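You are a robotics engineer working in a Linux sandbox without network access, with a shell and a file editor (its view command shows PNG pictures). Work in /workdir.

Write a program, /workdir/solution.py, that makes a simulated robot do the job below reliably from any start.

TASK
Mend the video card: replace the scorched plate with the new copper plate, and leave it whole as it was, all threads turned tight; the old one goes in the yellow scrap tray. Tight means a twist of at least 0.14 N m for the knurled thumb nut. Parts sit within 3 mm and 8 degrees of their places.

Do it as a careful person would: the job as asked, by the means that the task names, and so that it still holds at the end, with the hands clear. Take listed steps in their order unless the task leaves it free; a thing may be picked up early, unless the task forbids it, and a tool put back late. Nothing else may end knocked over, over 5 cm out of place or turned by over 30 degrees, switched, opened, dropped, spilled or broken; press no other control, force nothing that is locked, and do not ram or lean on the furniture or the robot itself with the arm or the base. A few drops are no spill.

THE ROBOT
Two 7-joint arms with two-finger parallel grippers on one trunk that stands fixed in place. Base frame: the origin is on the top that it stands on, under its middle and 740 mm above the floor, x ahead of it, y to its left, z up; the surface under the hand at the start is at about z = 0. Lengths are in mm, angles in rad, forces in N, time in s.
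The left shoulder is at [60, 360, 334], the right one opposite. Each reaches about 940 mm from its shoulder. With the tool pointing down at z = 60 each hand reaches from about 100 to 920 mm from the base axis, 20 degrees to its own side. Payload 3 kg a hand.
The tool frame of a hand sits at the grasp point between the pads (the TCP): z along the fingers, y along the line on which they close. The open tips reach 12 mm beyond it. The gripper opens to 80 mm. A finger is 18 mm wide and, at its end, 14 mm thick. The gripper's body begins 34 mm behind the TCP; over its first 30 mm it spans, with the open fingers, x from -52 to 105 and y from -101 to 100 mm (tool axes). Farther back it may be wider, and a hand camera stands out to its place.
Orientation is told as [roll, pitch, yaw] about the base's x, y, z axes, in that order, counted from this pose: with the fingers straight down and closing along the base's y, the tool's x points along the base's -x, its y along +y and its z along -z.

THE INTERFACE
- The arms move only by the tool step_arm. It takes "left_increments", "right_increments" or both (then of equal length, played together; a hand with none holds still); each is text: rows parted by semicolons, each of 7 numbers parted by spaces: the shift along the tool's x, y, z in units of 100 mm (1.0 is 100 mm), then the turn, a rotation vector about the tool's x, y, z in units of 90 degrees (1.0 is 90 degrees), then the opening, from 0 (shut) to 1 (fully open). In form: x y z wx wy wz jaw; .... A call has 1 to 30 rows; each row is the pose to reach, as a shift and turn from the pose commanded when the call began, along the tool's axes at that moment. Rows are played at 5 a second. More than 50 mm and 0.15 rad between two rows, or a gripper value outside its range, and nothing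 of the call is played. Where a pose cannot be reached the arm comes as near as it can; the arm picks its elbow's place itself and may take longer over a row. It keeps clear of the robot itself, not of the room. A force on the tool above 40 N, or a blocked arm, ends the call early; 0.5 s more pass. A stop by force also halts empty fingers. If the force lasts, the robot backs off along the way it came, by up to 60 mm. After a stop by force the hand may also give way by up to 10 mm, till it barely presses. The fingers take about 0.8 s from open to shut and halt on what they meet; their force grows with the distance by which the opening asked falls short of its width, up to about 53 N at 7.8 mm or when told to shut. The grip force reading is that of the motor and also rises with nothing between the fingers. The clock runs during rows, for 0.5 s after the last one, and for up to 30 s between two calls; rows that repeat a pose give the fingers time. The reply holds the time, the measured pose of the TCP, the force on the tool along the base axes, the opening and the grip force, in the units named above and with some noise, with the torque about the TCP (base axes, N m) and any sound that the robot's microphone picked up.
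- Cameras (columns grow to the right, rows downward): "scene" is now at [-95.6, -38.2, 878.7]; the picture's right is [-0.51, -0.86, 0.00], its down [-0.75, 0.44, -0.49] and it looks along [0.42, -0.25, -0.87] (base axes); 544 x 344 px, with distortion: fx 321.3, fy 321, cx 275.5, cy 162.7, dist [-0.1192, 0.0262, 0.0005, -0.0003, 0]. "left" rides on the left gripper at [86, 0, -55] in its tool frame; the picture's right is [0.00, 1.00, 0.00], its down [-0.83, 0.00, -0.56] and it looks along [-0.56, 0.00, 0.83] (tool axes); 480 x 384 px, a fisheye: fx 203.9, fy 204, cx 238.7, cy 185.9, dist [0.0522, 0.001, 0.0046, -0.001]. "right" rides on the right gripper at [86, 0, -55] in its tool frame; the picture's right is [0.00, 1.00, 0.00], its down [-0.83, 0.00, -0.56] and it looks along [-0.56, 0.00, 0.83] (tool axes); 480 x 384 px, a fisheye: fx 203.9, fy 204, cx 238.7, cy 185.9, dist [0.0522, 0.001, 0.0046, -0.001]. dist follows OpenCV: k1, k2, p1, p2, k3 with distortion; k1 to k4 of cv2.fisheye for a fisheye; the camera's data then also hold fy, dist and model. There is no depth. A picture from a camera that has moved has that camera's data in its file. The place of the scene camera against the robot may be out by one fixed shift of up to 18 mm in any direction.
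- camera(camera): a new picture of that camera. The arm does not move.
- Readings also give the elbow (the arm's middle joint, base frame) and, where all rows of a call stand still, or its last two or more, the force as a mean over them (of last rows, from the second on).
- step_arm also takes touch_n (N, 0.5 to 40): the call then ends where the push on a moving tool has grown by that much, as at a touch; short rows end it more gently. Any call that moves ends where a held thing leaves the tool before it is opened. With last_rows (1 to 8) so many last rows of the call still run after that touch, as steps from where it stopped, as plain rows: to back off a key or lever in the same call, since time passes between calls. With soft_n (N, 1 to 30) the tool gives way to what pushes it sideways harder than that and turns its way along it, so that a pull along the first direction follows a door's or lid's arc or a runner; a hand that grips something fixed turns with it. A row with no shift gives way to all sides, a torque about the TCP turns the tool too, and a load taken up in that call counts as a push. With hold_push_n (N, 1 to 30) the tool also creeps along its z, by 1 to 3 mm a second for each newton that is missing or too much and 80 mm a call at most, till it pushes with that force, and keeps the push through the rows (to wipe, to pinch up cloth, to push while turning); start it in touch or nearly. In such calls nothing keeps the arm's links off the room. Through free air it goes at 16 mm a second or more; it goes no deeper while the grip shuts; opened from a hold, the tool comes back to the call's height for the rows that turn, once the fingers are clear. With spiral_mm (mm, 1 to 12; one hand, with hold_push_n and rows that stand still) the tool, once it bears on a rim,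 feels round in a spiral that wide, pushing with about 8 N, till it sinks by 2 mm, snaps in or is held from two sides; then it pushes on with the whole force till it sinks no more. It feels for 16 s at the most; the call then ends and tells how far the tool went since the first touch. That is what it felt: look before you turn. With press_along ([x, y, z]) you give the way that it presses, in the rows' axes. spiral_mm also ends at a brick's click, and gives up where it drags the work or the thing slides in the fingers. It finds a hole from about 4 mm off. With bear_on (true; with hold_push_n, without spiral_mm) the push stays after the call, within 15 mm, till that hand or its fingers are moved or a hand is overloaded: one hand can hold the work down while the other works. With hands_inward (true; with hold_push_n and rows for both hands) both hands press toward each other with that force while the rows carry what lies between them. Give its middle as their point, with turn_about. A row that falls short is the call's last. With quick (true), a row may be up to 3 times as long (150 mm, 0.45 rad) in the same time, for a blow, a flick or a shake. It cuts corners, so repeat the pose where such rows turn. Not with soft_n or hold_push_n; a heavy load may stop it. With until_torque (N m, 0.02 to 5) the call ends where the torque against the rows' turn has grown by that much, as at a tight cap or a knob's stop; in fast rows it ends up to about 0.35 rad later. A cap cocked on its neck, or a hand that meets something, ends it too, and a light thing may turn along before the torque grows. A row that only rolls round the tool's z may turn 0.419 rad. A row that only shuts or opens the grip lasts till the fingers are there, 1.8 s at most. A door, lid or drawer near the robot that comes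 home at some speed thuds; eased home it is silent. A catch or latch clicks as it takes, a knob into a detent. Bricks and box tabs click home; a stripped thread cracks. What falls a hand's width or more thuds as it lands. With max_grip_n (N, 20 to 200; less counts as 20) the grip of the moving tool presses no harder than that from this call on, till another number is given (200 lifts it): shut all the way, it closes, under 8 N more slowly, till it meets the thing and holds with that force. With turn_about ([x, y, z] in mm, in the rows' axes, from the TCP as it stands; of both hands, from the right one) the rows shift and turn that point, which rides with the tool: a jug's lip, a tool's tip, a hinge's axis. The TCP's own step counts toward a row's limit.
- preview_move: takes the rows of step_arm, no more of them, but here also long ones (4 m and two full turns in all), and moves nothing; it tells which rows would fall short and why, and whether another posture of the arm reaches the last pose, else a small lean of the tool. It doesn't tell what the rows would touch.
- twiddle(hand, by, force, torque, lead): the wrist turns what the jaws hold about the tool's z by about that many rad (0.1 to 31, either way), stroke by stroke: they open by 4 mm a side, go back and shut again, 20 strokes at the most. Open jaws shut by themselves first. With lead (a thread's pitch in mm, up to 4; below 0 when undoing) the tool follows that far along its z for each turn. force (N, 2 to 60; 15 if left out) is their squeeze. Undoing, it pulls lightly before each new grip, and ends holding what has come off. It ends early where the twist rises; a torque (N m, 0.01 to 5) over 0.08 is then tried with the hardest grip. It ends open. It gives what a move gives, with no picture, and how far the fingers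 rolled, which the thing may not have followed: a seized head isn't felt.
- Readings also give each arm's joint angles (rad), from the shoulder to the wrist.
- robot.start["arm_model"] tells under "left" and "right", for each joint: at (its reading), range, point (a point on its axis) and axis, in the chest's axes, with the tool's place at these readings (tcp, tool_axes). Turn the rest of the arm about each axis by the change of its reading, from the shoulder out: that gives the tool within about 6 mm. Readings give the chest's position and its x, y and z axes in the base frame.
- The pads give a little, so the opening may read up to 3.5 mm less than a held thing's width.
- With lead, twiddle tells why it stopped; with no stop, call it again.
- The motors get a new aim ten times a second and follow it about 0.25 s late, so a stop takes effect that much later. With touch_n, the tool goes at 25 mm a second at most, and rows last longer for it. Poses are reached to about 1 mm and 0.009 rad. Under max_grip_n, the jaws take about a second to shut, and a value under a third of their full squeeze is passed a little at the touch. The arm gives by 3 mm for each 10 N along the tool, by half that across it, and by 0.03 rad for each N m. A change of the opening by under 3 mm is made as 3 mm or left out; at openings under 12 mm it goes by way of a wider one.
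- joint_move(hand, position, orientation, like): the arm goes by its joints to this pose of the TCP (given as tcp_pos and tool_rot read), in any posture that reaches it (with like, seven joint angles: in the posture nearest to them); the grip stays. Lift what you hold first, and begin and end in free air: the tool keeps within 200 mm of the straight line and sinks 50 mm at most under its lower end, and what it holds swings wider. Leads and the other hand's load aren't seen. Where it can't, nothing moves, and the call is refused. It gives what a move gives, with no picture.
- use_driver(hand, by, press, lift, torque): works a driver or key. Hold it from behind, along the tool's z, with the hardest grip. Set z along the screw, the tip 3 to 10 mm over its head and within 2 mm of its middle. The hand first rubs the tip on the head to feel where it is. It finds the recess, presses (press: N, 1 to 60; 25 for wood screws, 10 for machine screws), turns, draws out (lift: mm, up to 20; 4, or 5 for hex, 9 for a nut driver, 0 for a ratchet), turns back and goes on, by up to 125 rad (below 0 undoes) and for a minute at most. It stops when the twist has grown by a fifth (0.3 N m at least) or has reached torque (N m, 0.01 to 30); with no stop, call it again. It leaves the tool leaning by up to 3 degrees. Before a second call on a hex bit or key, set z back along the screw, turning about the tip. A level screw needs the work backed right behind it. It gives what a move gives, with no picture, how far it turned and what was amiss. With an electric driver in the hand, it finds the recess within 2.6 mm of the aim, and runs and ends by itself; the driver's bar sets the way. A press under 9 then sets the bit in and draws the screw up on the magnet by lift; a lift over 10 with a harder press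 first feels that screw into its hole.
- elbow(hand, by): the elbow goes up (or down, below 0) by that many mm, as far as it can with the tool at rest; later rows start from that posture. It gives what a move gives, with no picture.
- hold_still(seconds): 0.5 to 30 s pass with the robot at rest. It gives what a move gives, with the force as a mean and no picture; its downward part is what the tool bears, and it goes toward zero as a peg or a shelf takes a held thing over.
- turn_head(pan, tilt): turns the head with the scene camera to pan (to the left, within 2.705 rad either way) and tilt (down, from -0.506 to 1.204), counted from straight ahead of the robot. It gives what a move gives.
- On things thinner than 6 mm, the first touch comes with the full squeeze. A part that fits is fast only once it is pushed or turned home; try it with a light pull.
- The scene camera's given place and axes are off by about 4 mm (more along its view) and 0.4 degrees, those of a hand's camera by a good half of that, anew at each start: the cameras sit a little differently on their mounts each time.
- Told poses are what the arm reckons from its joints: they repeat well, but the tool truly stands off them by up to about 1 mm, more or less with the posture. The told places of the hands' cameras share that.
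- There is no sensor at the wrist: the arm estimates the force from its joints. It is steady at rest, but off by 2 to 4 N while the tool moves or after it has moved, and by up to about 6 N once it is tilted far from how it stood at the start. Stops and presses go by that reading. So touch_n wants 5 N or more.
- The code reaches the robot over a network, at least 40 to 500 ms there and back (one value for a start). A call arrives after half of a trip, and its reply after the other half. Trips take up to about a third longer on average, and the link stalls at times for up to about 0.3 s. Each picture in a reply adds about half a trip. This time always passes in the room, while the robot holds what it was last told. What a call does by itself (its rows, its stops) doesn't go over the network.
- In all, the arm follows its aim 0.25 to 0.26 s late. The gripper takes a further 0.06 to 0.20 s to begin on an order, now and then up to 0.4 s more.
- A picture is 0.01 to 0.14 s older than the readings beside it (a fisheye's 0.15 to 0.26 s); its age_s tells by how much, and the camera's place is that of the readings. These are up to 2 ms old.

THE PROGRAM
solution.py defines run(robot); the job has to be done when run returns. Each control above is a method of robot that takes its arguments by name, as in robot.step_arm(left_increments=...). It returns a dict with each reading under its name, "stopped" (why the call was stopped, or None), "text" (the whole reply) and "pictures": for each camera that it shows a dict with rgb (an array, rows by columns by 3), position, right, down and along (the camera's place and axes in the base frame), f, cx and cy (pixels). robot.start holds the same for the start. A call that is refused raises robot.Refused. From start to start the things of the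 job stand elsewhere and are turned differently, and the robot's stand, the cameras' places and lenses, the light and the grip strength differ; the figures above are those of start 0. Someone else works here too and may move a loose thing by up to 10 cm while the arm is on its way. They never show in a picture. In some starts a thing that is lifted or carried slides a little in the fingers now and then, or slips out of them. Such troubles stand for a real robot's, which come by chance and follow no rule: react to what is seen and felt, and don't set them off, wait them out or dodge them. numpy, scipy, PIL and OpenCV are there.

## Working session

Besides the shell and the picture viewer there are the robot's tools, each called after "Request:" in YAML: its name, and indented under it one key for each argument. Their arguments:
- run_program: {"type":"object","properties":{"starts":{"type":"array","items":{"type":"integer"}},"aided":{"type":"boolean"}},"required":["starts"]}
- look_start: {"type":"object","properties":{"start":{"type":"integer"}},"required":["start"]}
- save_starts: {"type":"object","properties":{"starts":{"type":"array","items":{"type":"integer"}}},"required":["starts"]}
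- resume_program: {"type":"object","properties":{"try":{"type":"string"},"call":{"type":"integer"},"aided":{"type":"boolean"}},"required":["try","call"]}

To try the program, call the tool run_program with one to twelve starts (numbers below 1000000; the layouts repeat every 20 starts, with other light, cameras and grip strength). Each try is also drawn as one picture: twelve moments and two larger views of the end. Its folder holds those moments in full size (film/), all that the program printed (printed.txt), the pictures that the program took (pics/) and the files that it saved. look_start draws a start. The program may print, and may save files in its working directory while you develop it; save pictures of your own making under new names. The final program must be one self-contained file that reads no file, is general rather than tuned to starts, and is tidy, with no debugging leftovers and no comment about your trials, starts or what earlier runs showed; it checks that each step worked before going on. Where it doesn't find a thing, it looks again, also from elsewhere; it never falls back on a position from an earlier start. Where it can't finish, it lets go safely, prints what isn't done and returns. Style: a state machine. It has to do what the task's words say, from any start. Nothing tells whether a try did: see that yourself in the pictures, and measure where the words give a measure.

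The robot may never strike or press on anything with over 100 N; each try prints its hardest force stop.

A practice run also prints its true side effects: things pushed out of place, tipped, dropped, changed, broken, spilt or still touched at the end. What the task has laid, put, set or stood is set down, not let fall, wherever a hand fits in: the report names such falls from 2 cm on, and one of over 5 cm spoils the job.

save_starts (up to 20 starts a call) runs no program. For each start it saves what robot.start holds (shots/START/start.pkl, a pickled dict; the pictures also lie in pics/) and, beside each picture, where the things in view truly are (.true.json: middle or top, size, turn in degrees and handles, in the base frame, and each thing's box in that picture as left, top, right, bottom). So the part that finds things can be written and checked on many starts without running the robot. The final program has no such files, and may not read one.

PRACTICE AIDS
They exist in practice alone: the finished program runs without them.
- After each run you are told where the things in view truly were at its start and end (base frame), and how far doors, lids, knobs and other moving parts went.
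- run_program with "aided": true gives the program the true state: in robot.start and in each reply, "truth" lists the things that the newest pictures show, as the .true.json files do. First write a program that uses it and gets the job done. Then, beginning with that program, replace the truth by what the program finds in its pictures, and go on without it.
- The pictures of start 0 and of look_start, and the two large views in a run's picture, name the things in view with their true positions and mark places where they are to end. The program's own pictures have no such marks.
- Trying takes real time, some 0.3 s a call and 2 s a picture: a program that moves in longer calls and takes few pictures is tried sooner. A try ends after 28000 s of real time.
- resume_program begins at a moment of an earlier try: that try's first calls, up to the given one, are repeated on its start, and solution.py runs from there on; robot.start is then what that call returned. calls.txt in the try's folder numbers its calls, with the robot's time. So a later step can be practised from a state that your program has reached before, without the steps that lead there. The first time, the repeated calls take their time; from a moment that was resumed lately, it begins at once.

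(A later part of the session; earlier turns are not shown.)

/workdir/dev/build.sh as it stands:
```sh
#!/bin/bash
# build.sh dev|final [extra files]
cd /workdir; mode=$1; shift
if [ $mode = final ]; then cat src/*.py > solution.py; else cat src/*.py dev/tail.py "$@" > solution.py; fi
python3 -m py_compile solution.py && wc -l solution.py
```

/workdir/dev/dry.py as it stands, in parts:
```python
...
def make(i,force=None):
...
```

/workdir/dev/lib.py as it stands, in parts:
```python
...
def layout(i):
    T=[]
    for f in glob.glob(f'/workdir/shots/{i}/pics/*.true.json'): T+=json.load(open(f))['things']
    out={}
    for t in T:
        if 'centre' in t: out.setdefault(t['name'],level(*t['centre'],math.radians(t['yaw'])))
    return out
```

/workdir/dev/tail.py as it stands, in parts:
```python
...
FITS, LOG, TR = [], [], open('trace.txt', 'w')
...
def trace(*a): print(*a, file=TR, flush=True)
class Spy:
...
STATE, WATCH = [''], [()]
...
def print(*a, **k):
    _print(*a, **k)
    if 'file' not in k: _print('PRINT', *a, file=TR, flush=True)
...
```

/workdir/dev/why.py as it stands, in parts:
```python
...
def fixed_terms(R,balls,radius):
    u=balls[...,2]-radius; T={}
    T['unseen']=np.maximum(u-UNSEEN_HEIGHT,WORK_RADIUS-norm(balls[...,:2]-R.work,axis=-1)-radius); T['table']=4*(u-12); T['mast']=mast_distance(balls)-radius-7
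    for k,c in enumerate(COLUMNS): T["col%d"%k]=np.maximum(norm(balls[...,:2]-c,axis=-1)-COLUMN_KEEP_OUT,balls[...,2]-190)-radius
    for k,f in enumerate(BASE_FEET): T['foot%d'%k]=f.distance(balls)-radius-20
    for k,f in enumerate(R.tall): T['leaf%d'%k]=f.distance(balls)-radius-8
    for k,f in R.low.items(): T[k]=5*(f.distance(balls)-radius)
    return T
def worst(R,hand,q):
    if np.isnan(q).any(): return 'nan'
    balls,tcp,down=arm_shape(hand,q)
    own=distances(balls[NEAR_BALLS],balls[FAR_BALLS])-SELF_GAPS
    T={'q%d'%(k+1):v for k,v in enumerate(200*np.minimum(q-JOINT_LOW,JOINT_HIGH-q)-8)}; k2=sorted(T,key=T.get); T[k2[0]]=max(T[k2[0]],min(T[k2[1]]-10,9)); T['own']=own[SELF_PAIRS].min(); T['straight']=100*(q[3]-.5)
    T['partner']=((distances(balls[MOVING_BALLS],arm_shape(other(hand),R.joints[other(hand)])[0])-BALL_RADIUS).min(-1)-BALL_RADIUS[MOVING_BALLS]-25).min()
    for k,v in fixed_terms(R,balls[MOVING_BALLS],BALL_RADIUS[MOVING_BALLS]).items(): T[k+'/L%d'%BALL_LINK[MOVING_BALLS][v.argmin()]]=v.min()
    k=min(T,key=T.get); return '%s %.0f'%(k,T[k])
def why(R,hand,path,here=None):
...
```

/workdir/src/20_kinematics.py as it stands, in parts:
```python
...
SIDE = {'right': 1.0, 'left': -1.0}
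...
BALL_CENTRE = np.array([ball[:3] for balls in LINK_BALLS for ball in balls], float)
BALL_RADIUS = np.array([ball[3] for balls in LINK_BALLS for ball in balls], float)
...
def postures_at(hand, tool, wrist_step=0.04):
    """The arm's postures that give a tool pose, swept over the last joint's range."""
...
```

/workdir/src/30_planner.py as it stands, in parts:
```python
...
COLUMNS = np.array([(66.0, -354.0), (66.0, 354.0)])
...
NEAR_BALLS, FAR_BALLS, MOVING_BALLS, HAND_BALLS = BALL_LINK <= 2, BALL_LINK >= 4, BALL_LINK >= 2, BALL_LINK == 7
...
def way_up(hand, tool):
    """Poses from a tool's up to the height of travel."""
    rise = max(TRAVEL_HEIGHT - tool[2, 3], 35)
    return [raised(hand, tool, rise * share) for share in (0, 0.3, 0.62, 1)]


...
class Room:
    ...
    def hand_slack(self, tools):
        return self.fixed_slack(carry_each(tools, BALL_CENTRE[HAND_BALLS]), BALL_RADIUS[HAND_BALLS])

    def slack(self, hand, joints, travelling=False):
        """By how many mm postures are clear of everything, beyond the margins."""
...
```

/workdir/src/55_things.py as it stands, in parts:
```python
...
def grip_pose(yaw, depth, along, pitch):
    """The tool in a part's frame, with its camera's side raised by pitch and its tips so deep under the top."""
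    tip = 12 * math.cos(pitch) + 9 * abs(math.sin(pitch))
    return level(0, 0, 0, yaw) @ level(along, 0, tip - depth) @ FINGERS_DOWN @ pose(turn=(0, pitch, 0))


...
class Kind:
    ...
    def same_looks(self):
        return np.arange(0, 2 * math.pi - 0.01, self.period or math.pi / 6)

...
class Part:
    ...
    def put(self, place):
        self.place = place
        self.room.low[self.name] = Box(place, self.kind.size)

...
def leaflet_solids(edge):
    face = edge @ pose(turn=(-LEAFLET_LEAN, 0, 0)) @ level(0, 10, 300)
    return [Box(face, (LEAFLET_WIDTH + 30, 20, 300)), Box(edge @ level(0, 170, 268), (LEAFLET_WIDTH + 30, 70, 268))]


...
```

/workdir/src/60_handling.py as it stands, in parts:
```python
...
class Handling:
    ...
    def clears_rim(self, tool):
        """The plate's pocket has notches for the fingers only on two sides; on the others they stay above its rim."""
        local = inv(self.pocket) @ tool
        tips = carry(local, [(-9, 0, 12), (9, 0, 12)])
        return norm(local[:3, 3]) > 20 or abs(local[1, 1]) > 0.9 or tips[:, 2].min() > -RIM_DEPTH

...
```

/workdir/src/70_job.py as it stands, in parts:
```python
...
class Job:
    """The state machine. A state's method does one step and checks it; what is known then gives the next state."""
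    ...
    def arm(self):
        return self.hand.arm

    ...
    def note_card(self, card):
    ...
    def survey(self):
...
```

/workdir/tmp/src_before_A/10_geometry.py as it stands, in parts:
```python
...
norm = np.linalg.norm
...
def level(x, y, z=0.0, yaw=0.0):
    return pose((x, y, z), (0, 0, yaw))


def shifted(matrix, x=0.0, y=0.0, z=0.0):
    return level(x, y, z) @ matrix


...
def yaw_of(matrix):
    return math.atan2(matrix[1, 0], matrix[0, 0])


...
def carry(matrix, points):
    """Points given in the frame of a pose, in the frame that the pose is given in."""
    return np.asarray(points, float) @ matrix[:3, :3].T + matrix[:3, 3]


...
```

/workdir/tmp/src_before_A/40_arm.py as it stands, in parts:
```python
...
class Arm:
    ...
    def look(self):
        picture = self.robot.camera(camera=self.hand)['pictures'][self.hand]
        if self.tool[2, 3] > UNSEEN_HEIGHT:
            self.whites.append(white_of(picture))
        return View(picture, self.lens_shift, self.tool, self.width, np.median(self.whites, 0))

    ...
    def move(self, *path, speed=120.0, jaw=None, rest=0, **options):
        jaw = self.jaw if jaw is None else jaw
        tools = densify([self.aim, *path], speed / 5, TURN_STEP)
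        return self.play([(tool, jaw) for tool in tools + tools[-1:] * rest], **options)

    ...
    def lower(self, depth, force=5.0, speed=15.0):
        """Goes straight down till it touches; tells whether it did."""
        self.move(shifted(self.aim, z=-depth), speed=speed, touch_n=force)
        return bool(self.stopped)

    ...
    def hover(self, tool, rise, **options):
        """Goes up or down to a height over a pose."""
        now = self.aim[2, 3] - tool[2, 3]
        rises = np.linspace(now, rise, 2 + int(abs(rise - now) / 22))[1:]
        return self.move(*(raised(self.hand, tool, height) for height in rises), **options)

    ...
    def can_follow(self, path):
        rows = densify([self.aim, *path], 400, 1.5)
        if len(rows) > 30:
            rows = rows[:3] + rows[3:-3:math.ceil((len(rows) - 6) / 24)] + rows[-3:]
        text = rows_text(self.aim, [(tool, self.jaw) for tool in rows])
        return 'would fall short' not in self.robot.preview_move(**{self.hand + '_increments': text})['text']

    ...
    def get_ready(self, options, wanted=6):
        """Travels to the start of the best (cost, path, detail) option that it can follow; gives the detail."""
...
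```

```bash
cd /workdir && cat dev/top.py dev/t12.py | head -60; cat > dev/k1.py <<'EOF'
"""Which grips can stand at the fixed places of each layout."""
exec(open("/workdir/dev/why.py").read().split("if __name__")[0])
def best(R,hand,tool):
    hs=R.hand_slack([tool])[0]
    if hs<=0:
        T=fixed_terms(R,carry(tool,BALL_CENTRE[HAND_BALLS]),BALL_RADIUS[HAND_BALLS]); n=min(T,key=lambda n:T[n].min()); return 'hand:%s %.0f'%(n,hs)
    P=postures_at(hand,tool)
    if not len(P): return 'no posture'
    s=R.slack(hand,P)
    if s.max()<=0: return 'stand:'+worst(R,hand,P[s.argmax()])
    return 'stand %.0f '%s.max()+why(R,hand,way_up(hand,tool)[::-1])[:44]
for a in sys.argv[1].split(','):
    i=int(a.rstrip('lr')); job,card=make(i,{'l':'left','r':'right'}.get(a[-1])); job.survey(); R=job.room; hand=job.arm.hand
    for name in sys.argv[2].split(','):
        part=getattr(job,name); low=dict(R.low)
        for n in ['first nut','second nut','shroud']+(['heat sink'] if 'plate' in name else [])+[part.name]: R.low.pop(n,None)
        print(i,hand,name,part.place[:3,3].round(),'yaw %.0f'%np.degrees(yaw_of(part.place)),'r %.0f'%norm(part.place[:2,3]-COLUMNS[int(hand=='left')]))
        for (c,g),k in zip(part.kind.grips,itertools.product(part.kind.holds,np.degrees(part.kind.same_looks()).round())):
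            t=part.place@g
            if job.hand.clears_rim(t): print('   ',k,best(R,hand,t))
        R.low=low
EOF
python3 dev/k1.py 11,6 new_plate,old_plate; python3 dev/k1.py 17,18 sink,shroud
```

```text
exec(open("/workdir/dev/dry.py").read())
def P(p): p=np.asarray(p); return np.stack([330-p[...,1]*0.4, 270-p[...,0]*0.4],-1).round().astype(np.int32)
def poly(im,m,l,w,col,fill=False):
    pts=P(carry(m,[(-l/2,-w/2,0),(l/2,-w/2,0),(l/2,w/2,0),(-l/2,w/2,0)]))
    cv2.fillPoly(im,[pts],col) if fill else cv2.polylines(im,[pts],True,col,1,cv2.LINE_AA)
def top(i):
    room,card,L=room_for(i); im=np.full((420,660,3),255,np.uint8)
    poly(im,card@level(25,60),670,270,(255,220,180),True)
    for y in (-360,360):
        poly(im,level(10,y),210,190,(90,90,90)); cv2.circle(im,tuple(P((60,y)).tolist()),int(94*.4),(0,0,0),1)
    cv2.circle(im,tuple(P((0,0)).tolist()),20,(0,0,0),-1); poly(im,level(-16,0),178,54,(0,0,0))
    poly(im,card,216,84,(0,120,0),True); poly(im,card,160,58,(0,0,220),True)
    poly(im,card@level(288,121),104,104,(0,200,230),True); poly(im,at_height(L['copper plate'],0),40,40,(0,100,200),True)
    poly(im,L['copper plate']@level(39,0),150,70,(200,100,255))
    f=inv(room.tall[0].to_box)
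    for z in (-150,150): cv2.line(im,*[tuple(P(carry(f,(x,-10,z))).tolist()) for x in (-210,210)],(160,0,160),2 if z<0 else 1)
    cv2.putText(im,str(i),(10,25),0,0.8,(0,0,0),2); return im
if __name__=='__main__' and sys.argv[0].endswith('top.py'):
    sheet([top(i) for i in eval(sys.argv[1])],3)
exec(open('/workdir/dev/vlib.py').read())
def room_for(i):
    L=layout(i); card=at_height(L['fan shroud'],0); room=Room()
    room.joints={'left':REST.copy(),'right':REST.copy()}; room.work=card[:2,3]; room.low.update(card_solids(card))
    tr=L.get('video card leaflet')
    edge=at_height(tr@level(0,-96.5),0) if tr is not None else card@{15:level(-5,180),16:level(-115,235,0,-0.04)}[i]
    room.tall=leaflet_solids(edge)
    return room,card,L
if __name__=='__main__':
  for i in (13,17,18,11,0,15,16,19):
    room,card,L=room_for(i); rng=np.random.default_rng(1)
    P=[]
    for z,us in ((375,(0,)),(117,(-86,0,86,288))):
        for u in us:
            q=np.concatenate([postures_at('right',card@level(u,121 if u>200 else 20*(z>300),z,yaw)@FINGERS_DOWN) for yaw in np.arange(0,6.28,0.5)])
            q=q[room.slack('right',q,True)>5]
            if len(q): P+=list(q[rng.integers(len(q),size=2)])
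    out=[]
    for k in range(14):
        a,b=rng.choice(len(P),2,replace=False); t0=time.time()
        for seed in range(3):
            r=room.route('right',P[a],P[b],seed)
            if r is not None: break
        out.append('%s(%d,%.1fs)'%('X' if r is None else len(r),seed,time.time()-t0))
        if r is None: print('   ',P[a],P[b])
    print(i,len(P),*out)
11 right new_plate [ 142. -541.   19.] yaw -72 r 202
    ((0, 4.5, 0, 0.0), np.float64(0.0)) hand:col0 -5
    ((0, 4.5, 0, 0.0), np.float64(90.0)) stand 1 OK col0/L7 1 at 4/6 [ 142. -541.   53.] [-1.
    ((0, 4.5, 0, 0.0), np.float64(180.0)) stand 39 OK q4 17 at 4/6 [ 142. -541.   53.] [-1.5   
    ((0, 4.5, 0, 0.0), np.float64(270.0)) stand 1 OK col0/L7 1 at 4/6 [ 142. -541.   53.] [-1.
    ((5, 4.5, 0, 0.2), np.float64(0.0)) stand 9 path nan at 4/6 [ 142. -541.   54.] [nan nan
    ((5, 4.5, 0, 0.2), np.float64(90.0)) stand 3 OK col0/L7 3 at 5/6 [ 142. -541.   28.] [-0.
    ((5, 4.5, 0, 0.2), np.float64(180.0)) stand 13 OK q5 3 at 4/6 [ 142. -541.   54.] [-1.61  0
    ((5, 4.5, 0, 0.2), np.float64(270.0)) hand:col0 -0
    ((10, 4.5, 0, 0.4), np.float64(0.0)) stand 18 OK q4 14 at 4/6 [ 142. -541.   55.] [ 0.83  
    ((10, 4.5, 0, 0.4), np.float64(90.0)) stand 6 OK col0/L7 6 at 4/6 [ 142. -541.   55.] [ 0.
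    ((10, 4.5, 0, 0.4), np.float64(180.0)) no posture
    ((10, 4.5, 0, 0.4), np.float64(270.0)) stand 0 OK col0/L7 0 at 5/6 [ 142. -541.   29.] [ 0.
    ((12, 3.3, 0, 0.0), np.float64(0.0)) hand:col0 -5
    ((12, 3.3, 0, 0.0), np.float64(90.0)) stand 1 OK col0/L7 1 at 4/6 [ 142. -541.   54.] [-0.
    ((12, 3.3, 0, 0.0), np.float64(180.0)) stand 39 OK q4 17 at 4/6 [ 142. -541.   54.] [-1.53  
    ((12, 3.3, 0, 0.0), np.float64(270.0)) stand 1 OK col0/L7 1 at 4/6 [ 142. -541.   54.] [-1.
11 right old_plate [ 245. -380.   20.] yaw -90 r 181
    ((0, 4.5, 0, 0.0), np.float64(0.0)) hand:col0 -19
    ((0, 4.5, 0, 0.0), np.float64(180.0)) hand:col0 -19
    ((5, 4.5, 0, 0.2), np.float64(0.0)) hand:col0 -16
    ((5, 4.5, 0, 0.2), np.float64(180.0)) hand:col0 -22
    ((10, 4.5, 0, 0.4), np.float64(0.0)) hand:col0 -11
    ((10, 4.5, 0, 0.4), np.float64(180.0)) hand:col0 -22
    ((14, 2.8, 0, 0.0), np.float64(0.0)) hand:col0 -19
    ((14, 2.8, 0, 0.0), np.float64(90.0)) hand:col0 -25
    ((14, 2.8, 0, 0.0), np.float64(180.0)) hand:col0 -19
    ((14, 2.8, 0, 0.0), np.float64(270.0)) stand 1 OK stud 1/L7 1 at 5/6 [ 245. -380.   29.] [ 
6 left new_plate [ 77. 213.  19.] yaw -127 r 141
    ((0, 4.5, 0, 0.0), np.float64(0.0)) hand:col1 -25
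    ((0, 4.5, 0, 0.0), np.float64(90.0)) hand:col1 -30
    ((0, 4.5, 0, 0.0), np.float64(180.0)) hand:col1 -21
    ((0, 4.5, 0, 0.0), np.float64(270.0)) hand:col1 -30
    ((5, 4.5, 0, 0.2), np.float64(0.0)) hand:col1 -21
    ((5, 4.5, 0, 0.2), np.float64(90.0)) hand:col1 -18
    ((5, 4.5, 0, 0.2), np.float64(180.0)) hand:col1 -37
    ((5, 4.5, 0, 0.2), np.float64(270.0)) hand:col1 -45
    ((10, 4.5, 0, 0.4), np.float64(0.0)) hand:col1 -14
    ((10, 4.5, 0, 0.4), np.float64(90.0)) hand:col1 -8
    ((10, 4.5, 0, 0.4), np.float64(180.0)) hand:col1 -52
    ((10, 4.5, 0, 0.4), np.float64(270.0)) hand:col1 -59
    ((12, 3.3, 0, 0.0), np.float64(0.0)) hand:col1 -25
    ((12, 3.3, 0, 0.0), np.float64(90.0)) hand:col1 -30
    ((12, 3.3, 0, 0.0), np.float64(180.0)) hand:col1 -21
    ((12, 3.3, 0, 0.0), np.float64(270.0)) hand:col1 -30
6 left old_plate [258. 194.  20.] yaw -135 r 250
    ((0, 4.5, 0, 0.0), np.float64(0.0)) stand 15 OK stud -1/L7 15 at 4/5 [258. 194.  28.] [-2
    ((0, 4.5, 0, 0.0), np.float64(180.0)) stand 15 OK stud 1/L7 15 at 4/5 [258. 194.  28.] [-2.
    ((5, 4.5, 0, 0.2), np.float64(0.0)) stand 48 OK q6 19 at 0/5 [258. 194. 115.] [ 2.1   0.3
    ((5, 4.5, 0, 0.2), np.float64(180.0)) stand 51 OK q5 12 at 0/5 [258. 194. 115.] [-0.63  0.3
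    ((10, 4.5, 0, 0.4), np.float64(0.0)) stand 47 OK q6 13 at 0/5 [258. 194. 115.] [-0.89 -0.5
    ((10, 4.5, 0, 0.4), np.float64(180.0)) stand 37 OK q4 9 at 0/5 [258. 194. 115.] [ 2.61  0.7 
    ((14, 2.8, 0, 0.0), np.float64(0.0)) stand 24 OK q6 18 at 0/5 [258. 194. 115.] [-1.44 -0.2
    ((14, 2.8, 0, 0.0), np.float64(90.0)) stand 1 OK stud -1/L7 1 at 4/5 [258. 194.  29.] [ 0.
    ((14, 2.8, 0, 0.0), np.float64(180.0)) stand 24 OK q6 19 at 0/5 [258. 194. 115.] [-1.46 -0.2
    ((14, 2.8, 0, 0.0), np.float64(270.0)) stand 1 OK stud -1/L7 1 at 4/5 [258. 194.  29.] [ 1.
17 right sink [ 245. -380.   48.] yaw -90 r 181
    ((0, 24, 0, 0.15), np.float64(0.0)) hand:col0 -17
    ((0, 24, 0, 0.15), np.float64(180.0)) hand:col0 -22
    ((3, 24, 12, 0.2), np.float64(0.0)) hand:col0 -11
    ((3, 24, 12, 0.2), np.float64(180.0)) hand:col0 -22
    ((7, 24, 24, 0.25), np.float64(0.0)) hand:col0 -4
    ((7, 24, 24, 0.25), np.float64(180.0)) hand:col0 -22
    ((13, 24, 36, 0.3), np.float64(0.0)) stand 5 OK col0/L7 5 at 3/5 [ 245. -416.   61.] [-0.
    ((13, 24, 36, 0.3), np.float64(180.0)) hand:col0 -19
    ((19, 24, 48, 0.35), np.float64(0.0)) hand:stud 1 -2
    ((19, 24, 48, 0.35), np.float64(180.0)) hand:col0 -14
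17 right shroud [ 245. -380.   52.] yaw -90 r 181
    ((0, 11, 0, 0.0), np.float64(0.0)) hand:col0 -19
    ((0, 11, 0, 0.0), np.float64(180.0)) hand:col0 -19
    ((6, 11, 15, 0.0), np.float64(0.0)) hand:col0 -15
    ((6, 11, 15, 0.0), np.float64(180.0)) hand:col0 -22
    ((8, 11, 0, 0.15), np.float64(0.0)) hand:col0 -17
    ((8, 11, 0, 0.15), np.float64(180.0)) hand:col0 -22
    ((9, 11, 25, 0.15), np.float64(0.0)) hand:col0 -6
    ((9, 11, 25, 0.15), np.float64(180.0)) hand:col0 -22
    ((12, 11, 38, 0.2), np.float64(0.0)) stand 2 OK col0/L7 2 at 4/5 [ 245. -418.   55.] [-0.
    ((12, 11, 38, 0.2), np.float64(180.0)) hand:col0 -20
    ((16, 11, 52, 0.25), np.float64(0.0)) stand 13 OK q6 9 at 0/5 [ 268. -441.  115.] [-0.36  0
    ((16, 11, 52, 0.25), np.float64(180.0)) hand:col0 -15
    ((18, 11, 52, 0.4), np.float64(0.0)) stand 19 start q4 9 (-3)
    ((18, 11, 52, 0.4), np.float64(180.0)) hand:col0 -11
18 right sink [ 245. -330.   48.] yaw -90 r 181
    ((0, 24, 0, 0.15), np.float64(0.0)) hand:col0 -22
    ((0, 24, 0, 0.15), np.float64(180.0)) hand:col0 -17
    ((3, 24, 12, 0.2), np.float64(0.0)) hand:col0 -22
    ((3, 24, 12, 0.2), np.float64(180.0)) hand:col0 -12
    ((7, 24, 24, 0.25), np.float64(0.0)) hand:col0 -21
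    ((7, 24, 24, 0.25), np.float64(180.0)) hand:col0 -5
    ((13, 24, 36, 0.3), np.float64(0.0)) hand:col0 -18
    ((13, 24, 36, 0.3), np.float64(180.0)) stand 4 OK q6 0 at 0/5 [ 281. -281.  115.] [-1.42 -0
    ((19, 24, 48, 0.35), np.float64(0.0)) hand:col0 -13
    ((19, 24, 48, 0.35), np.float64(180.0)) hand:stud -1 -2
18 right shroud [ 245. -330.   52.] yaw -90 r 181
    ((0, 11, 0, 0.0), np.float64(0.0)) hand:col0 -20
    ((0, 11, 0, 0.0), np.float64(180.0)) hand:col0 -20
    ((6, 11, 15, 0.0), np.float64(0.0)) hand:col0 -22
    ((6, 11, 15, 0.0), np.float64(180.0)) hand:col0 -16
    ((8, 11, 0, 0.15), np.float64(0.0)) hand:col0 -22
    ((8, 11, 0, 0.15), np.float64(180.0)) hand:col0 -17
    ((9, 11, 25, 0.15), np.float64(0.0)) hand:col0 -22
    ((9, 11, 25, 0.15), np.float64(180.0)) hand:col0 -7
    ((12, 11, 38, 0.2), np.float64(0.0)) hand:col0 -19
    ((12, 11, 38, 0.2), np.float64(180.0)) stand 1 OK col0/L7 1 at 4/5 [ 245. -292.   55.] [ 0.
    ((16, 11, 52, 0.25), np.float64(0.0)) hand:col0 -14
    ((16, 11, 52, 0.25), np.float64(180.0)) stand 12 OK q6 9 at 0/5 [ 268. -268.  115.] [ 1.82  0
    ((18, 11, 52, 0.4), np.float64(0.0)) hand:col0 -10
    ((18, 11, 52, 0.4), np.float64(180.0)) stand 18 start q4 -2 (-3)
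```

```bash
cd /workdir && grep -l " w 41\.[0-9]" runs/*/trace.txt; for f in $(grep -l " w 41\.[0-9]" runs/*/trace.txt | head -4); do echo $f; grep -B4 -A1 " w 41\.[0-9]" $f | cut -c1-200 | head -8; done; for r in 026_start29 025_start6 026_start31; do echo $r; grep -A28 "== FIT_NEW\|== SCRAP" runs/$r/trace.txt | grep "==\|max_grip\|PRINT" | cut -c1-200; done; cat dev/x_sink3.py | head -50
```

```text
runs/025_start19/trace.txt
runs/025_start19/trace.txt
   #159 picture 21 scorched [195.0, -30.0, 17.0] y-90.0 t0; tray [316.0, -318.0, 12.0] y-90.0 t0
  fit OLD_PLATE 1 [194.79 -27.27  20.     0.    -0.   -90.38] q0.90 moved [-1.19 -0.19  0.    0.    0.   -0.18]
   #160 t329 r rows1  [195.1, -27.1, 41.9] [-0.002, 0.0, 1.562] F [-1.2, -0.1, 3.0] Mz 0.21 w 50.8  stops so far: 1, the hardest at 40 N
   #161 t330 r rows5 {'touch_n': 7} [194.6, -27.5, 27.6] [-0.002, 0.0, 1.562] F [-0.7, -0.4, 2.7] Mz 0.14 w 50.8  stops so far: 1, the hardest at 40 N
   #162 t336 r rows3 {'max_grip_n': 200} [193.5, -27.4, 27.8] [0.0, 0.0, 1.566] F [-2.8, -0.5, 4.3] Mz 0.14 w 41.6  stops so far: 1, the hardest at 40 N
   #163 t338 r rows6 {'touch_n': 14} [193.5, -27.4, 27.8] [-0.002, 0.002, 1.566] F [-2.2, -0.3, 2.8] Mz 0.14 w 41.6  stops so far: 1, the hardest at 40 N | stopped in row 2 (right hand): the force on 
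   #164 t339 r rows1 {'touch_n': 5.0} [193.5, -27.4, 27.8] [0.0, 0.002, 1.566] F [1.3, -0.8, 2.9] Mz 0.14 w 41.6  stops so far: 1, the hardest at 40 N | stopped in row 1 (right hand): the force on the
   #165 t340 r rows3  [194.7, -26.8, 27.6] [0.0, 0.002, 1.566] F [0.4, -1.9, 1.6] Mz 0.07 w 51.4  stops so far: 1, the hardest at 40 N
026_start29
== SCRAP_OLD_PLATE scorched plate left t309
   #170 t333 l rows3 {'max_grip_n': 200} [258.6, 195.0, 28.7] [-0.004, 0.202, -2.356] F [-0.7, -0.2, 0.7] Mz 0.49 w 38.9 [-1.58 -0.48  2.25  2.69 -2.22 -0.21  0.6 ]  
== FIT_NEW_PLATE copper plate left t348
   #202 t380 l rows3 {'max_grip_n': 200} [96.8, 203.6, 29.7] [0.0, 0.581, -0.496] F [-0.7, 0.7, 1.4] Mz 0.22 w 38.9 [-0.54 -0.51  1.97  2.98  1.24  0.98 -0.36]  
025_start6
== SCRAP_OLD_PLATE scorched plate left t327
   #173 t342 l rows3 {'max_grip_n': 200} [259.2, 194.9, 29.1] [-0.002, 0.204, 0.78] F [0.9, -0.2, 1.2] Mz 0.19 w 39.1  
== FIT_NEW_PLATE copper plate left t360
PRINT Trouble at "fit the copper plate": the copper plate is not where it was.
== RECOVER copper plate left t367
== FIT_NEW_PLATE copper plate left t401
PRINT Trouble at "fit the copper plate": the arm found no way.
== FIT_NEW_PLATE copper plate right t485
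026_start31
== SCRAP_OLD_PLATE scorched plate right t534
== SCRAP_OLD_PLATE scorched plate right t618
== SCRAP_OLD_PLATE scorched plate right t729
== SCRAP_OLD_PLATE scorched plate right t808
== SCRAP_OLD_PLATE scorched plate right t881
def run(robot):
    global JOB
    spy = Spy(robot)
    class J: arms = {}
    JOB = J(); room = Room()
    start = dict(robot.start); start['pictures'] = {'right': robot.camera(camera='right')['pictures']['right']}
    spy.start = start
    arm = Arm(spy, 'right', room); JOB.arms['right'] = arm; arm.jaw = 0.0
    WATCH[0] = ('sink', 'shroud', 'fan')
    arm.look()
    arm.jaw = 1.0
    low = arm.aim
    arm.move(shifted(low, z=18.5), speed=30, rest=1); arm.set_jaw(0, max_grip_n=200); arm.look()
    arm.move(shifted(low, z=18.5 + 54), speed=25, rest=1); arm.look()
    first = arm.aim; last = level(238.1, -52, 54.5, -3.124) @ pose(turn=(0, 0.15, 0)) @ FINGERS_DOWN
    for i in (1, 2, 5, 10):
        t = at_height(blend(first, last, i / 10), first[2, 3])
        arm.move(t, speed=110, rest=2); arm.look()
    arm.lower(50, 6, 25); arm.lower(40, 6, 15); arm.set_jaw(80); arm.move(at_height(arm.aim, 100)); arm.look()
    arm.move(at_height(low, 100)); arm.look(); arm.move(shifted(low, z=0), speed=30, rest=1, touch_n=8); arm.set_jaw(0, max_grip_n=200); arm.look()
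    arm.move(shifted(low, z=57), speed=25, rest=1); arm.look()
    first = arm.aim
    for i in (1, 2, 5, 0, 5, 0):
        t = at_height(blend(first, last, i / 10), first[2, 3])
        arm.move(t, speed=110, rest=2); arm.look()
    pickle.dump(LOG, open('log.pkl', 'wb'))
```

```bash
cd /workdir && grep -n -B4 -A3 "== SCRAP" runs/026_start31/trace.txt | head -12 | cut -c1-220; grep -n " 53[0-9]\.\| 52[5-9]\." runs/026_start31/calls.txt | head; head -5 runs/026_start31/calls.txt; grep "leaflet\|calibrated" runs/026_start31/trace.txt; grep -A12 "== PARK_COOLER" runs/026_start31/trace.txt | grep "==" ; grep "max_grip.* w 5[78]" runs/026_start31/trace.txt | cut -c1-200
```

```text
259-   #226 t531 r rows3  [345.9, -410.6, 18.0] [0.002, 0.298, -1.571] F [4.1, 3.0, 0.7] Mz 0.17 w 79.7 [-1.14  0.71  0.89  2.47  2.41 -0.38 -1.22]  
260-   #227 t534 r rows12  [345.6, -410.5, 115.3] [0.0, 0.298, -1.571] F [2.4, 1.7, 0.1] Mz 0.11 w 79.7 [-1.45  0.55  1.21  2.48  2.71 -0.57 -1.46]  
261-   #228 picture 20 sink [346.0, -375.0, 10.0] y-90.0 t0; fan [345.0, -342.0, 22.0] y-90.0 t0; fan [346.0, -408.0, 22.0] y-89.0 t0; shroud [166.0, -119.0, 15.0] y-30.0 t0
262-  fit SINK 1 [ 346.62 -375.14   28.      0.      0.    -89.75] q0.91 moved [0.39 0.61 0.   0.   0.   0.26]
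263:== SCRAP_OLD_PLATE scorched plate right t534
264-  plans 23 2.6s [-1.52 -0.55  1.22  2.98  1.2   1.25  0.19] slack 3.1
265-   #229 t539 r joint_move  [355.8, -476.7, 118.3] [0.166, 0.044, -1.745] F [1.1, 2.8, 1.8] Mz -0.04 w 79.7 [-1.5   0.27  1.23  2.58  2.58 -0.36 -1.18] dev 0.05 
266-   #230 t540 r joint_move  [361.5, -538.4, 140.8] [0.37, -0.117, -1.901] F [1.9, 1.0, 1.0] Mz -0.09 w 79.7 [-1.4  -0.02  1.09  2.67  2.44 -0.15 -0.89] dev 0.12 
--
329-  fit TRAY 4 [ 366.28 -667.04   24.      0.     -0.     -0.22] q0.76 moved [-2.34  0.59 -0.    0.   -0.   -0.56]
330-  fit TRAY 4 [ 366.67 -667.19   22.35    0.02    0.52   -0.03] q0.82 moved [-1.94  0.43 -1.65  0.02  0.52 -0.37]
331-  fit TRAY 4 [ 366.24 -667.11   24.      0.     -0.     -0.35] q0.78 moved [ 0.29 -5.5  -0.    0.   -0.   -0.35]
223:223 525.5 s step_arm
224:224 527.4 s step_arm
225:225 529.5 s step_arm
226:226 531.2 s step_arm
227:227 534.4 s step_arm
228:228 534.6 s camera
229:229 539.0 s joint_move
1 0.8 s step_arm
2 1.1 s camera
3 2.7 s joint_move
4 5.0 s joint_move
5 6.7 s joint_move
  calibrated [ 246.15 -379.56   52.     -0.     -0.     90.04] [-0.25  1.15 -3.47 -8.78  3.13  2.33]
  leaflet [ 528.89 -332.25    0.      0.     -0.    -78.5 ]
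  calibrated [ 246.01 -379.42   52.      0.     -0.    -90.11] [ 0.52  3.13 -3.6  -4.05  0.7   2.37]
== PARK_COOLER shroud right t458
== PARK_COOLER heat sink right t494
   #189 t476 r rows3 {'max_grip_n': 200} [246.1, -418.1, 54.6] [0.002, 0.201, -1.574] F [0.6, 0.8, 1.4] Mz 0.17 w 57.3 [-1.41  0.4   1.09  2.81  2.45 -0.26 -1.23]  
   #219 t518 r rows3 {'max_grip_n': 200} [245.7, -415.2, 38.1] [0.002, 0.3, -1.578] F [1.1, 1.0, 1.4] Mz 0.07 w 57.7 [-1.42  0.53  0.99  2.76  2.46 -0.27 -1.35]  
```

```bash
cd /workdir && cat > dev/x_rim.py <<'EOF'

def resumed(robot):
    global JOB
    spy = Spy(robot)
    start = dict(robot.start); start['pictures'] = {h: robot.camera(camera=h)['pictures'][h] for h in SIDE}
    spy.start = start
    JOB = Job(spy)
    return JOB

def run(robot):
    job = resumed(robot); room = job.room; arm = job.arm; hand = job.hand
    arm.lens_shift = np.array([0.52, 3.13, -3.6, -0.00405, 0.0007, 0.00237])
    job.note_card(level(245.6, -379.7, 0, -math.pi / 2))
    room.tall = leaflet_solids(level(528.89, -332.25, 0, math.radians(-78.5)) @ level(0, -96.5))
    job.sink.put(level(346, -375, 28, -math.pi / 2)); job.shroud.put(level(166, -119, 29, math.radians(-30)))
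    for nut in job.nuts: room.low.pop(nut.name)
    WATCH[0] = ('scorched',)
    plate = job.old_plate; room.low.pop(plate.name)
    tool = plate.place @ grip_pose(1.5 * math.pi, 2.8, 0, 0.0)
    arm.get_ready([(0, way_up('right', tool)[::-1], None)])
    arm.hover(tool, 25, jaw=51 / 80, rest=2); arm.look()
    for along, pitch in ((0, 0), (-6, 0), (-11, 0), (6, 0), (11, 0), (0, -0.15), (-8, -0.15), (0, 0.15), (8, 0.15)):
        tool = plate.place @ grip_pose(1.5 * math.pi, 2.8, along, pitch)
        trace('== probe', along, pitch, tool[:3, 3], arm.can_follow([shifted(tool, z=10), tool]))
        arm.move(shifted(tool, z=10), speed=40, rest=2)
        arm.lower(18, 6, speed=6)
        arm.move(shifted(tool, z=10), speed=30, rest=2)
    arm.look()
    pickle.dump(LOG, open('log.pkl', 'wb'))
EOF
dev/build.sh dev dev/x_rim.py
```

```text
1989 solution.py
```

Request:
resume_program:
  try: "026_start31"
  call: 228
  aided: true

```text
start 31: the program ran to its end; ended at 599 s after 45 calls; force stops 3, the hardest at 40 N; side effects: none; picture: runs/028_start31/film.png
truly, at the start (base frame, mm): copper plate middle [142.0, -541.0, 16.0], turned -72.0 degrees; wide heat sink middle [245.0, -380.0, 30.0], turned -90.0 degrees; card fan middle [245.0, -347.0, 42.0], turned -90.0 degrees; card fan middle [245.0, -413.0, 42.0], turned -90.0 degrees; fan shroud middle [245.0, -380.0, 37.0], turned -90.0 degrees; knurled thumb nut middle [245.0, -294.0, 64.0], turned -90.0 degrees; knurled thumb nut middle [245.0, -466.0, 64.0], turned -90.0 degrees; yellow scrap tray top [366.0, -668.0, 4.0], turned 90.0 degrees; plate holder middle [154.0, -578.0, 7.0], turned -72.0 degrees; video card leaflet middle [530.0, -334.0, 133.0], turned -79.0 degrees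; white keycap middle [339.0, 92.0, 6.0], turned -83.0 degrees
truly, at the end (base frame, mm): copper plate middle [142.0, -541.0, 16.0], turned -72.0 degrees; wide heat sink middle [346.0, -375.0, 10.0], turned -90.0 degrees; card fan middle [345.0, -342.0, 22.0], turned -90.0 degrees; card fan middle [346.0, -408.0, 22.0], turned -89.0 degrees; fan shroud middle [166.0, -119.0, 15.0], turned -30.0 degrees; knurled thumb nut middle [255.0, -572.0, 12.0], turned -23.0 degrees; knurled thumb nut middle [363.0, -509.0, 12.0], turned 59.0 degrees; scorched plate middle [245.0, -380.0, 17.0], turned -90.0 degrees; yellow scrap tray top [366.0, -668.0, 4.0], turned 90.0 degrees; plate holder middle [154.0, -578.0, 7.0], turned -72.0 degrees; video card leaflet middle [530.0, -334.0, 133.0], turned -79.0 degrees; yellow scrap tray middle [366.0, -668.0, 12.0], turned -90.0 degrees
```

```bash
cd /workdir && cut -c1-260 runs/028_start31/trace.txt
```

```text
  plans 1 0.0s [-1.25  0.14  1.26  2.71  2.81 -0.41  0.31] slack 0.6
   #1 t538 r joint_move  [375.6, -410.6, 120.2] [0.014, 0.191, -2.328] F [1.0, 1.8, -0.9] Mz -0.09 w 79.7 [-1.35  0.35  1.22  2.52  2.69 -0.41 -0.57] dev 0.01 
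   #2 t540 r joint_move  [409.6, -406.5, 135.8] [0.03, 0.316, -3.067] F [2.0, -0.1, 1.3] Mz 0.02 w 79.7 [-1.21  0.12  1.18  2.56  2.71 -0.24  0.29] dev 0.02 
   #3 t542 r joint_move  [293.0, -384.8, 114.5] [-0.004, 0.005, -3.14] F [1.5, 1.7, 0.8] Mz 0.04 w 79.7 [-1.25  0.13  1.24  2.71  2.84 -0.4   0.27] dev 0.04 
   #5 t544 r rows7  [246.1, -379.6, 54.3] [-0.002, -0.003, 3.142] F [1.3, 0.9, 1.9] Mz 0.0 w 50.7 [-0.45  0.16  0.68  2.94  2.25 -0.13  1.11]  
   #6 picture 0 scorched [245.0, -380.0, 17.0] y-90.0 t0
== probe 0 0 [ 245.6 -379.7   29.2] True
   #8 t546 r rows4  [245.6, -379.3, 39.2] [-0.002, -0.001, 3.142] F [1.0, 2.3, 2.6] Mz 0.13 w 50.7 [ 0.07  0.2   0.17  2.92  2.3  -0.04  1.08]  
   #9 t549 r rows15 {'touch_n': 6} [245.8, -380.0, 31.9] [0.0, -0.001, 3.142] F [1.4, 1.7, 1.6] Mz 0.11 w 50.7 [ 0.18  0.24  0.05  2.9   2.36 -0.01  1.01]  stopped in row 9 (right hand): the force on the tool changed by as much as was asked; the commanded pose
   #10 t550 r rows4  [245.5, -379.8, 39.1] [-0.002, -0.001, 3.142] F [0.5, 1.6, 0.1] Mz 0.0 w 50.7 [ 0.07  0.2   0.16  2.92  2.3  -0.04  1.08]  
== probe -6 0 [ 251.6 -379.7   29.2] True
   #12 t552 r rows3  [251.8, -379.7, 39.1] [-0.002, -0.001, 3.142] F [2.5, 1.5, 1.1] Mz 0.02 w 50.7 [ 0.03  0.21  0.21  2.91  2.27 -0.05  1.11]  
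   #13 t554 r rows15 {'touch_n': 6} [251.3, -379.3, 31.7] [0.0, -0.003, 3.142] F [1.8, -0.3, 2.0] Mz 0.03 w 50.7 [ 0.15  0.24  0.08  2.89  2.33 -0.02  1.04]  stops so far: 1, the hardest at 40 N | stopped in row 9 (right hand): the force on the tool passed its
   #14 t556 r rows4  [252.1, -379.6, 39.0] [-0.002, -0.001, 3.142] F [2.8, 2.1, 0.8] Mz 0.0 w 50.7 [ 0.03  0.21  0.21  2.91  2.26 -0.05  1.11]  stops so far: 1, the hardest at 40 N
== probe -11 0 [ 256.6 -379.7   29.2] True
   #16 t557 r rows3  [257.0, -380.1, 38.9] [-0.002, -0.001, 3.142] F [1.9, 2.9, 1.7] Mz 0.1 w 50.7 [-0.01  0.21  0.25  2.9   2.24 -0.06  1.13]  stops so far: 1, the hardest at 40 N
   #17 t560 r rows15 {'touch_n': 6} [256.8, -380.2, 31.8] [0.0, -0.003, 3.142] F [2.3, 1.8, 3.1] Mz 0.11 w 50.7 [ 0.11  0.24  0.11  2.88  2.29 -0.04  1.07]  stops so far: 1, the hardest at 40 N | stopped in row 8 (right hand): the force on the tool changed by 
   #18 t561 r rows4  [257.1, -380.0, 39.3] [0.004, 0.007, 3.14] F [1.6, 2.3, 0.9] Mz 0.0 w 50.7 [ 0.06  0.21  0.18  2.9   2.27 -0.05  1.1 ]  stops so far: 1, the hardest at 40 N
== probe 6 0 [ 239.6 -379.7   29.2] True
   #20 t563 r rows5  [239.7, -378.9, 39.5] [0.004, 0.005, 3.142] F [1.1, 1.8, 2.2] Mz 0.03 w 50.7 [ 0.19  0.19  0.06  2.93  2.36 -0.02  1.03]  stops so far: 1, the hardest at 40 N
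   #21 t566 r rows15 {'touch_n': 6} [239.3, -379.4, 31.7] [0.0, 0.007, 3.142] F [1.4, 1.2, 1.3] Mz 0.03 w 50.7 [ 0.27  0.23 -0.04  2.91  2.41  0.01  0.96]  stops so far: 2, the hardest at 40 N | stopped in row 8 (right hand): the force on the tool passed its l
   #22 t567 r rows4  [239.9, -379.6, 39.0] [-0.002, -0.002, 3.141] F [-0.1, 2.2, 0.8] Mz -0.07 w 50.7 [ 0.14  0.19  0.11  2.93  2.32 -0.03  1.07]  stops so far: 2, the hardest at 40 N
== probe 11 0 [ 234.6 -379.7   29.2] True
   #24 t569 r rows3  [235.3, -379.6, 38.9] [-0.002, 0.0, 3.141] F [2.4, 1.9, 2.4] Mz 0.06 w 50.7 [ 0.17  0.19  0.07  2.94  2.34 -0.02  1.04]  stops so far: 2, the hardest at 40 N
   #25 t571 r rows15 {'touch_n': 6} [235.4, -379.2, 31.8] [0.0, 0.0, 3.141] F [1.6, 2.1, 2.1] Mz 0.08 w 50.7 [ 0.26  0.23 -0.02  2.92  2.4   0.01  0.97]  stops so far: 2, the hardest at 40 N | stopped in row 8 (right hand): the force on the tool changed by as 
   #26 t573 r rows4  [234.8, -380.3, 39.0] [-0.002, -0.002, 3.141] F [1.9, 1.8, -0.2] Mz 0.02 w 50.7 [ 0.18  0.19  0.07  2.94  2.34 -0.02  1.04]  stops so far: 2, the hardest at 40 N
== probe 0 -0.15 [ 245.6  -379.7    30.41] True
   #28 t575 r rows4  [246.0, -380.0, 40.6] [0.002, -0.148, 3.138] F [1.9, 1.5, 1.1] Mz 0.11 w 50.7 [-0.68  0.4   0.84  2.83  2.16 -0.33  1.12]  stops so far: 2, the hardest at 40 N
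   #29 t578 r rows15 {'touch_n': 6} [244.9, -379.8, 33.0] [0.002, -0.152, 3.137] F [1.6, -1.7, 2.9] Mz -0.06 w 50.7 [-0.6   0.4   0.78  2.84  2.11 -0.3   1.19]  stops so far: 2, the hardest at 40 N | stopped in row 10 (right hand): the force on the tool change
   #30 t580 r rows4  [247.1, -379.1, 39.0] [0.002, -0.148, -3.138] F [0.2, 1.6, 0.8] Mz 0.08 w 50.7 [-0.67  0.4   0.83  2.83  2.15 -0.33  1.13]  stops so far: 2, the hardest at 40 N
== probe -8 -0.15 [ 253.6  -379.7    30.41] True
   #32 t581 r rows3  [254.9, -379.1, 39.1] [0.002, -0.148, -3.138] F [1.2, 2.8, 2.0] Mz 0.06 w 50.7 [-0.68  0.42  0.84  2.81  2.16 -0.35  1.11]  stops so far: 2, the hardest at 40 N
   #33 t584 r rows15 {'touch_n': 6} [254.1, -379.2, 30.6] [0.0, -0.15, -3.138] F [1.3, 0.0, 1.9] Mz 0.06 w 50.7 [-0.6   0.43  0.77  2.81  2.1  -0.32  1.17]  stops so far: 3, the hardest at 40 N | stopped in row 10 (right hand): the force on the tool passed its
   #34 t586 r rows4  [253.3, -379.9, 40.3] [0.002, -0.148, -3.138] F [1.1, 3.1, -0.9] Mz -0.01 w 50.7 [-0.69  0.41  0.84  2.81  2.16 -0.35  1.1 ]  stops so far: 3, the hardest at 40 N
== probe 0 0.15 [ 245.6  -379.7    30.41] True
   #36 t588 r rows5  [245.6, -379.6, 40.2] [0.002, 0.154, -3.142] F [2.6, 1.3, 1.6] Mz -0.09 w 50.7 [ 0.57  0.16 -0.43  2.94  2.73  0.11  0.56]  stops so far: 3, the hardest at 40 N
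   #37 t590 r rows15 {'touch_n': 6} [245.6, -379.0, 31.7] [0.0, 0.152, 3.142] F [2.9, 0.8, 1.6] Mz 0.1 w 50.7 [ 0.56  0.2  -0.42  2.94  2.73  0.14  0.57]  stops so far: 3, the hardest at 40 N | stopped in row 10 (right hand): the force on the tool changed by a
   #38 t592 r rows4  [245.7, -380.6, 40.3] [0.002, 0.152, -3.142] F [2.7, 2.3, 0.2] Mz 0.08 w 50.7 [ 0.56  0.16 -0.43  2.95  2.73  0.11  0.56]  stops so far: 3, the hardest at 40 N
== probe 8 0.15 [ 237.6  -379.7    30.41] True
   #40 t594 r rows3  [237.6, -380.4, 40.2] [-0.003, 0.145, 3.14] F [1.8, 0.0, 1.5] Mz 0.03 w 50.7 [ 0.56  0.15 -0.43  2.96  2.73  0.11  0.56]  stops so far: 3, the hardest at 40 N
   #41 t597 r rows15 {'touch_n': 6} [238.0, -380.1, 30.6] [0.002, 0.145, -3.142] F [2.3, 2.5, 1.5] Mz 0.08 w 50.7 [ 0.57  0.2  -0.42  2.95  2.74  0.15  0.56]  stops so far: 3, the hardest at 40 N | stopped in row 11 (right hand): the force on the tool changed 
   #42 t598 r rows4  [237.8, -379.9, 40.2] [-0.007, 0.15, 3.14] F [3.2, 2.1, 1.4] Mz 0.01 w 50.7 [ 0.49  0.14 -0.38  2.96  2.76  0.11  0.5 ]  stops so far: 3, the hardest at 40 N
   #43 picture 1 scorched [245.0, -380.0, 17.0] y-90.0 t0
```

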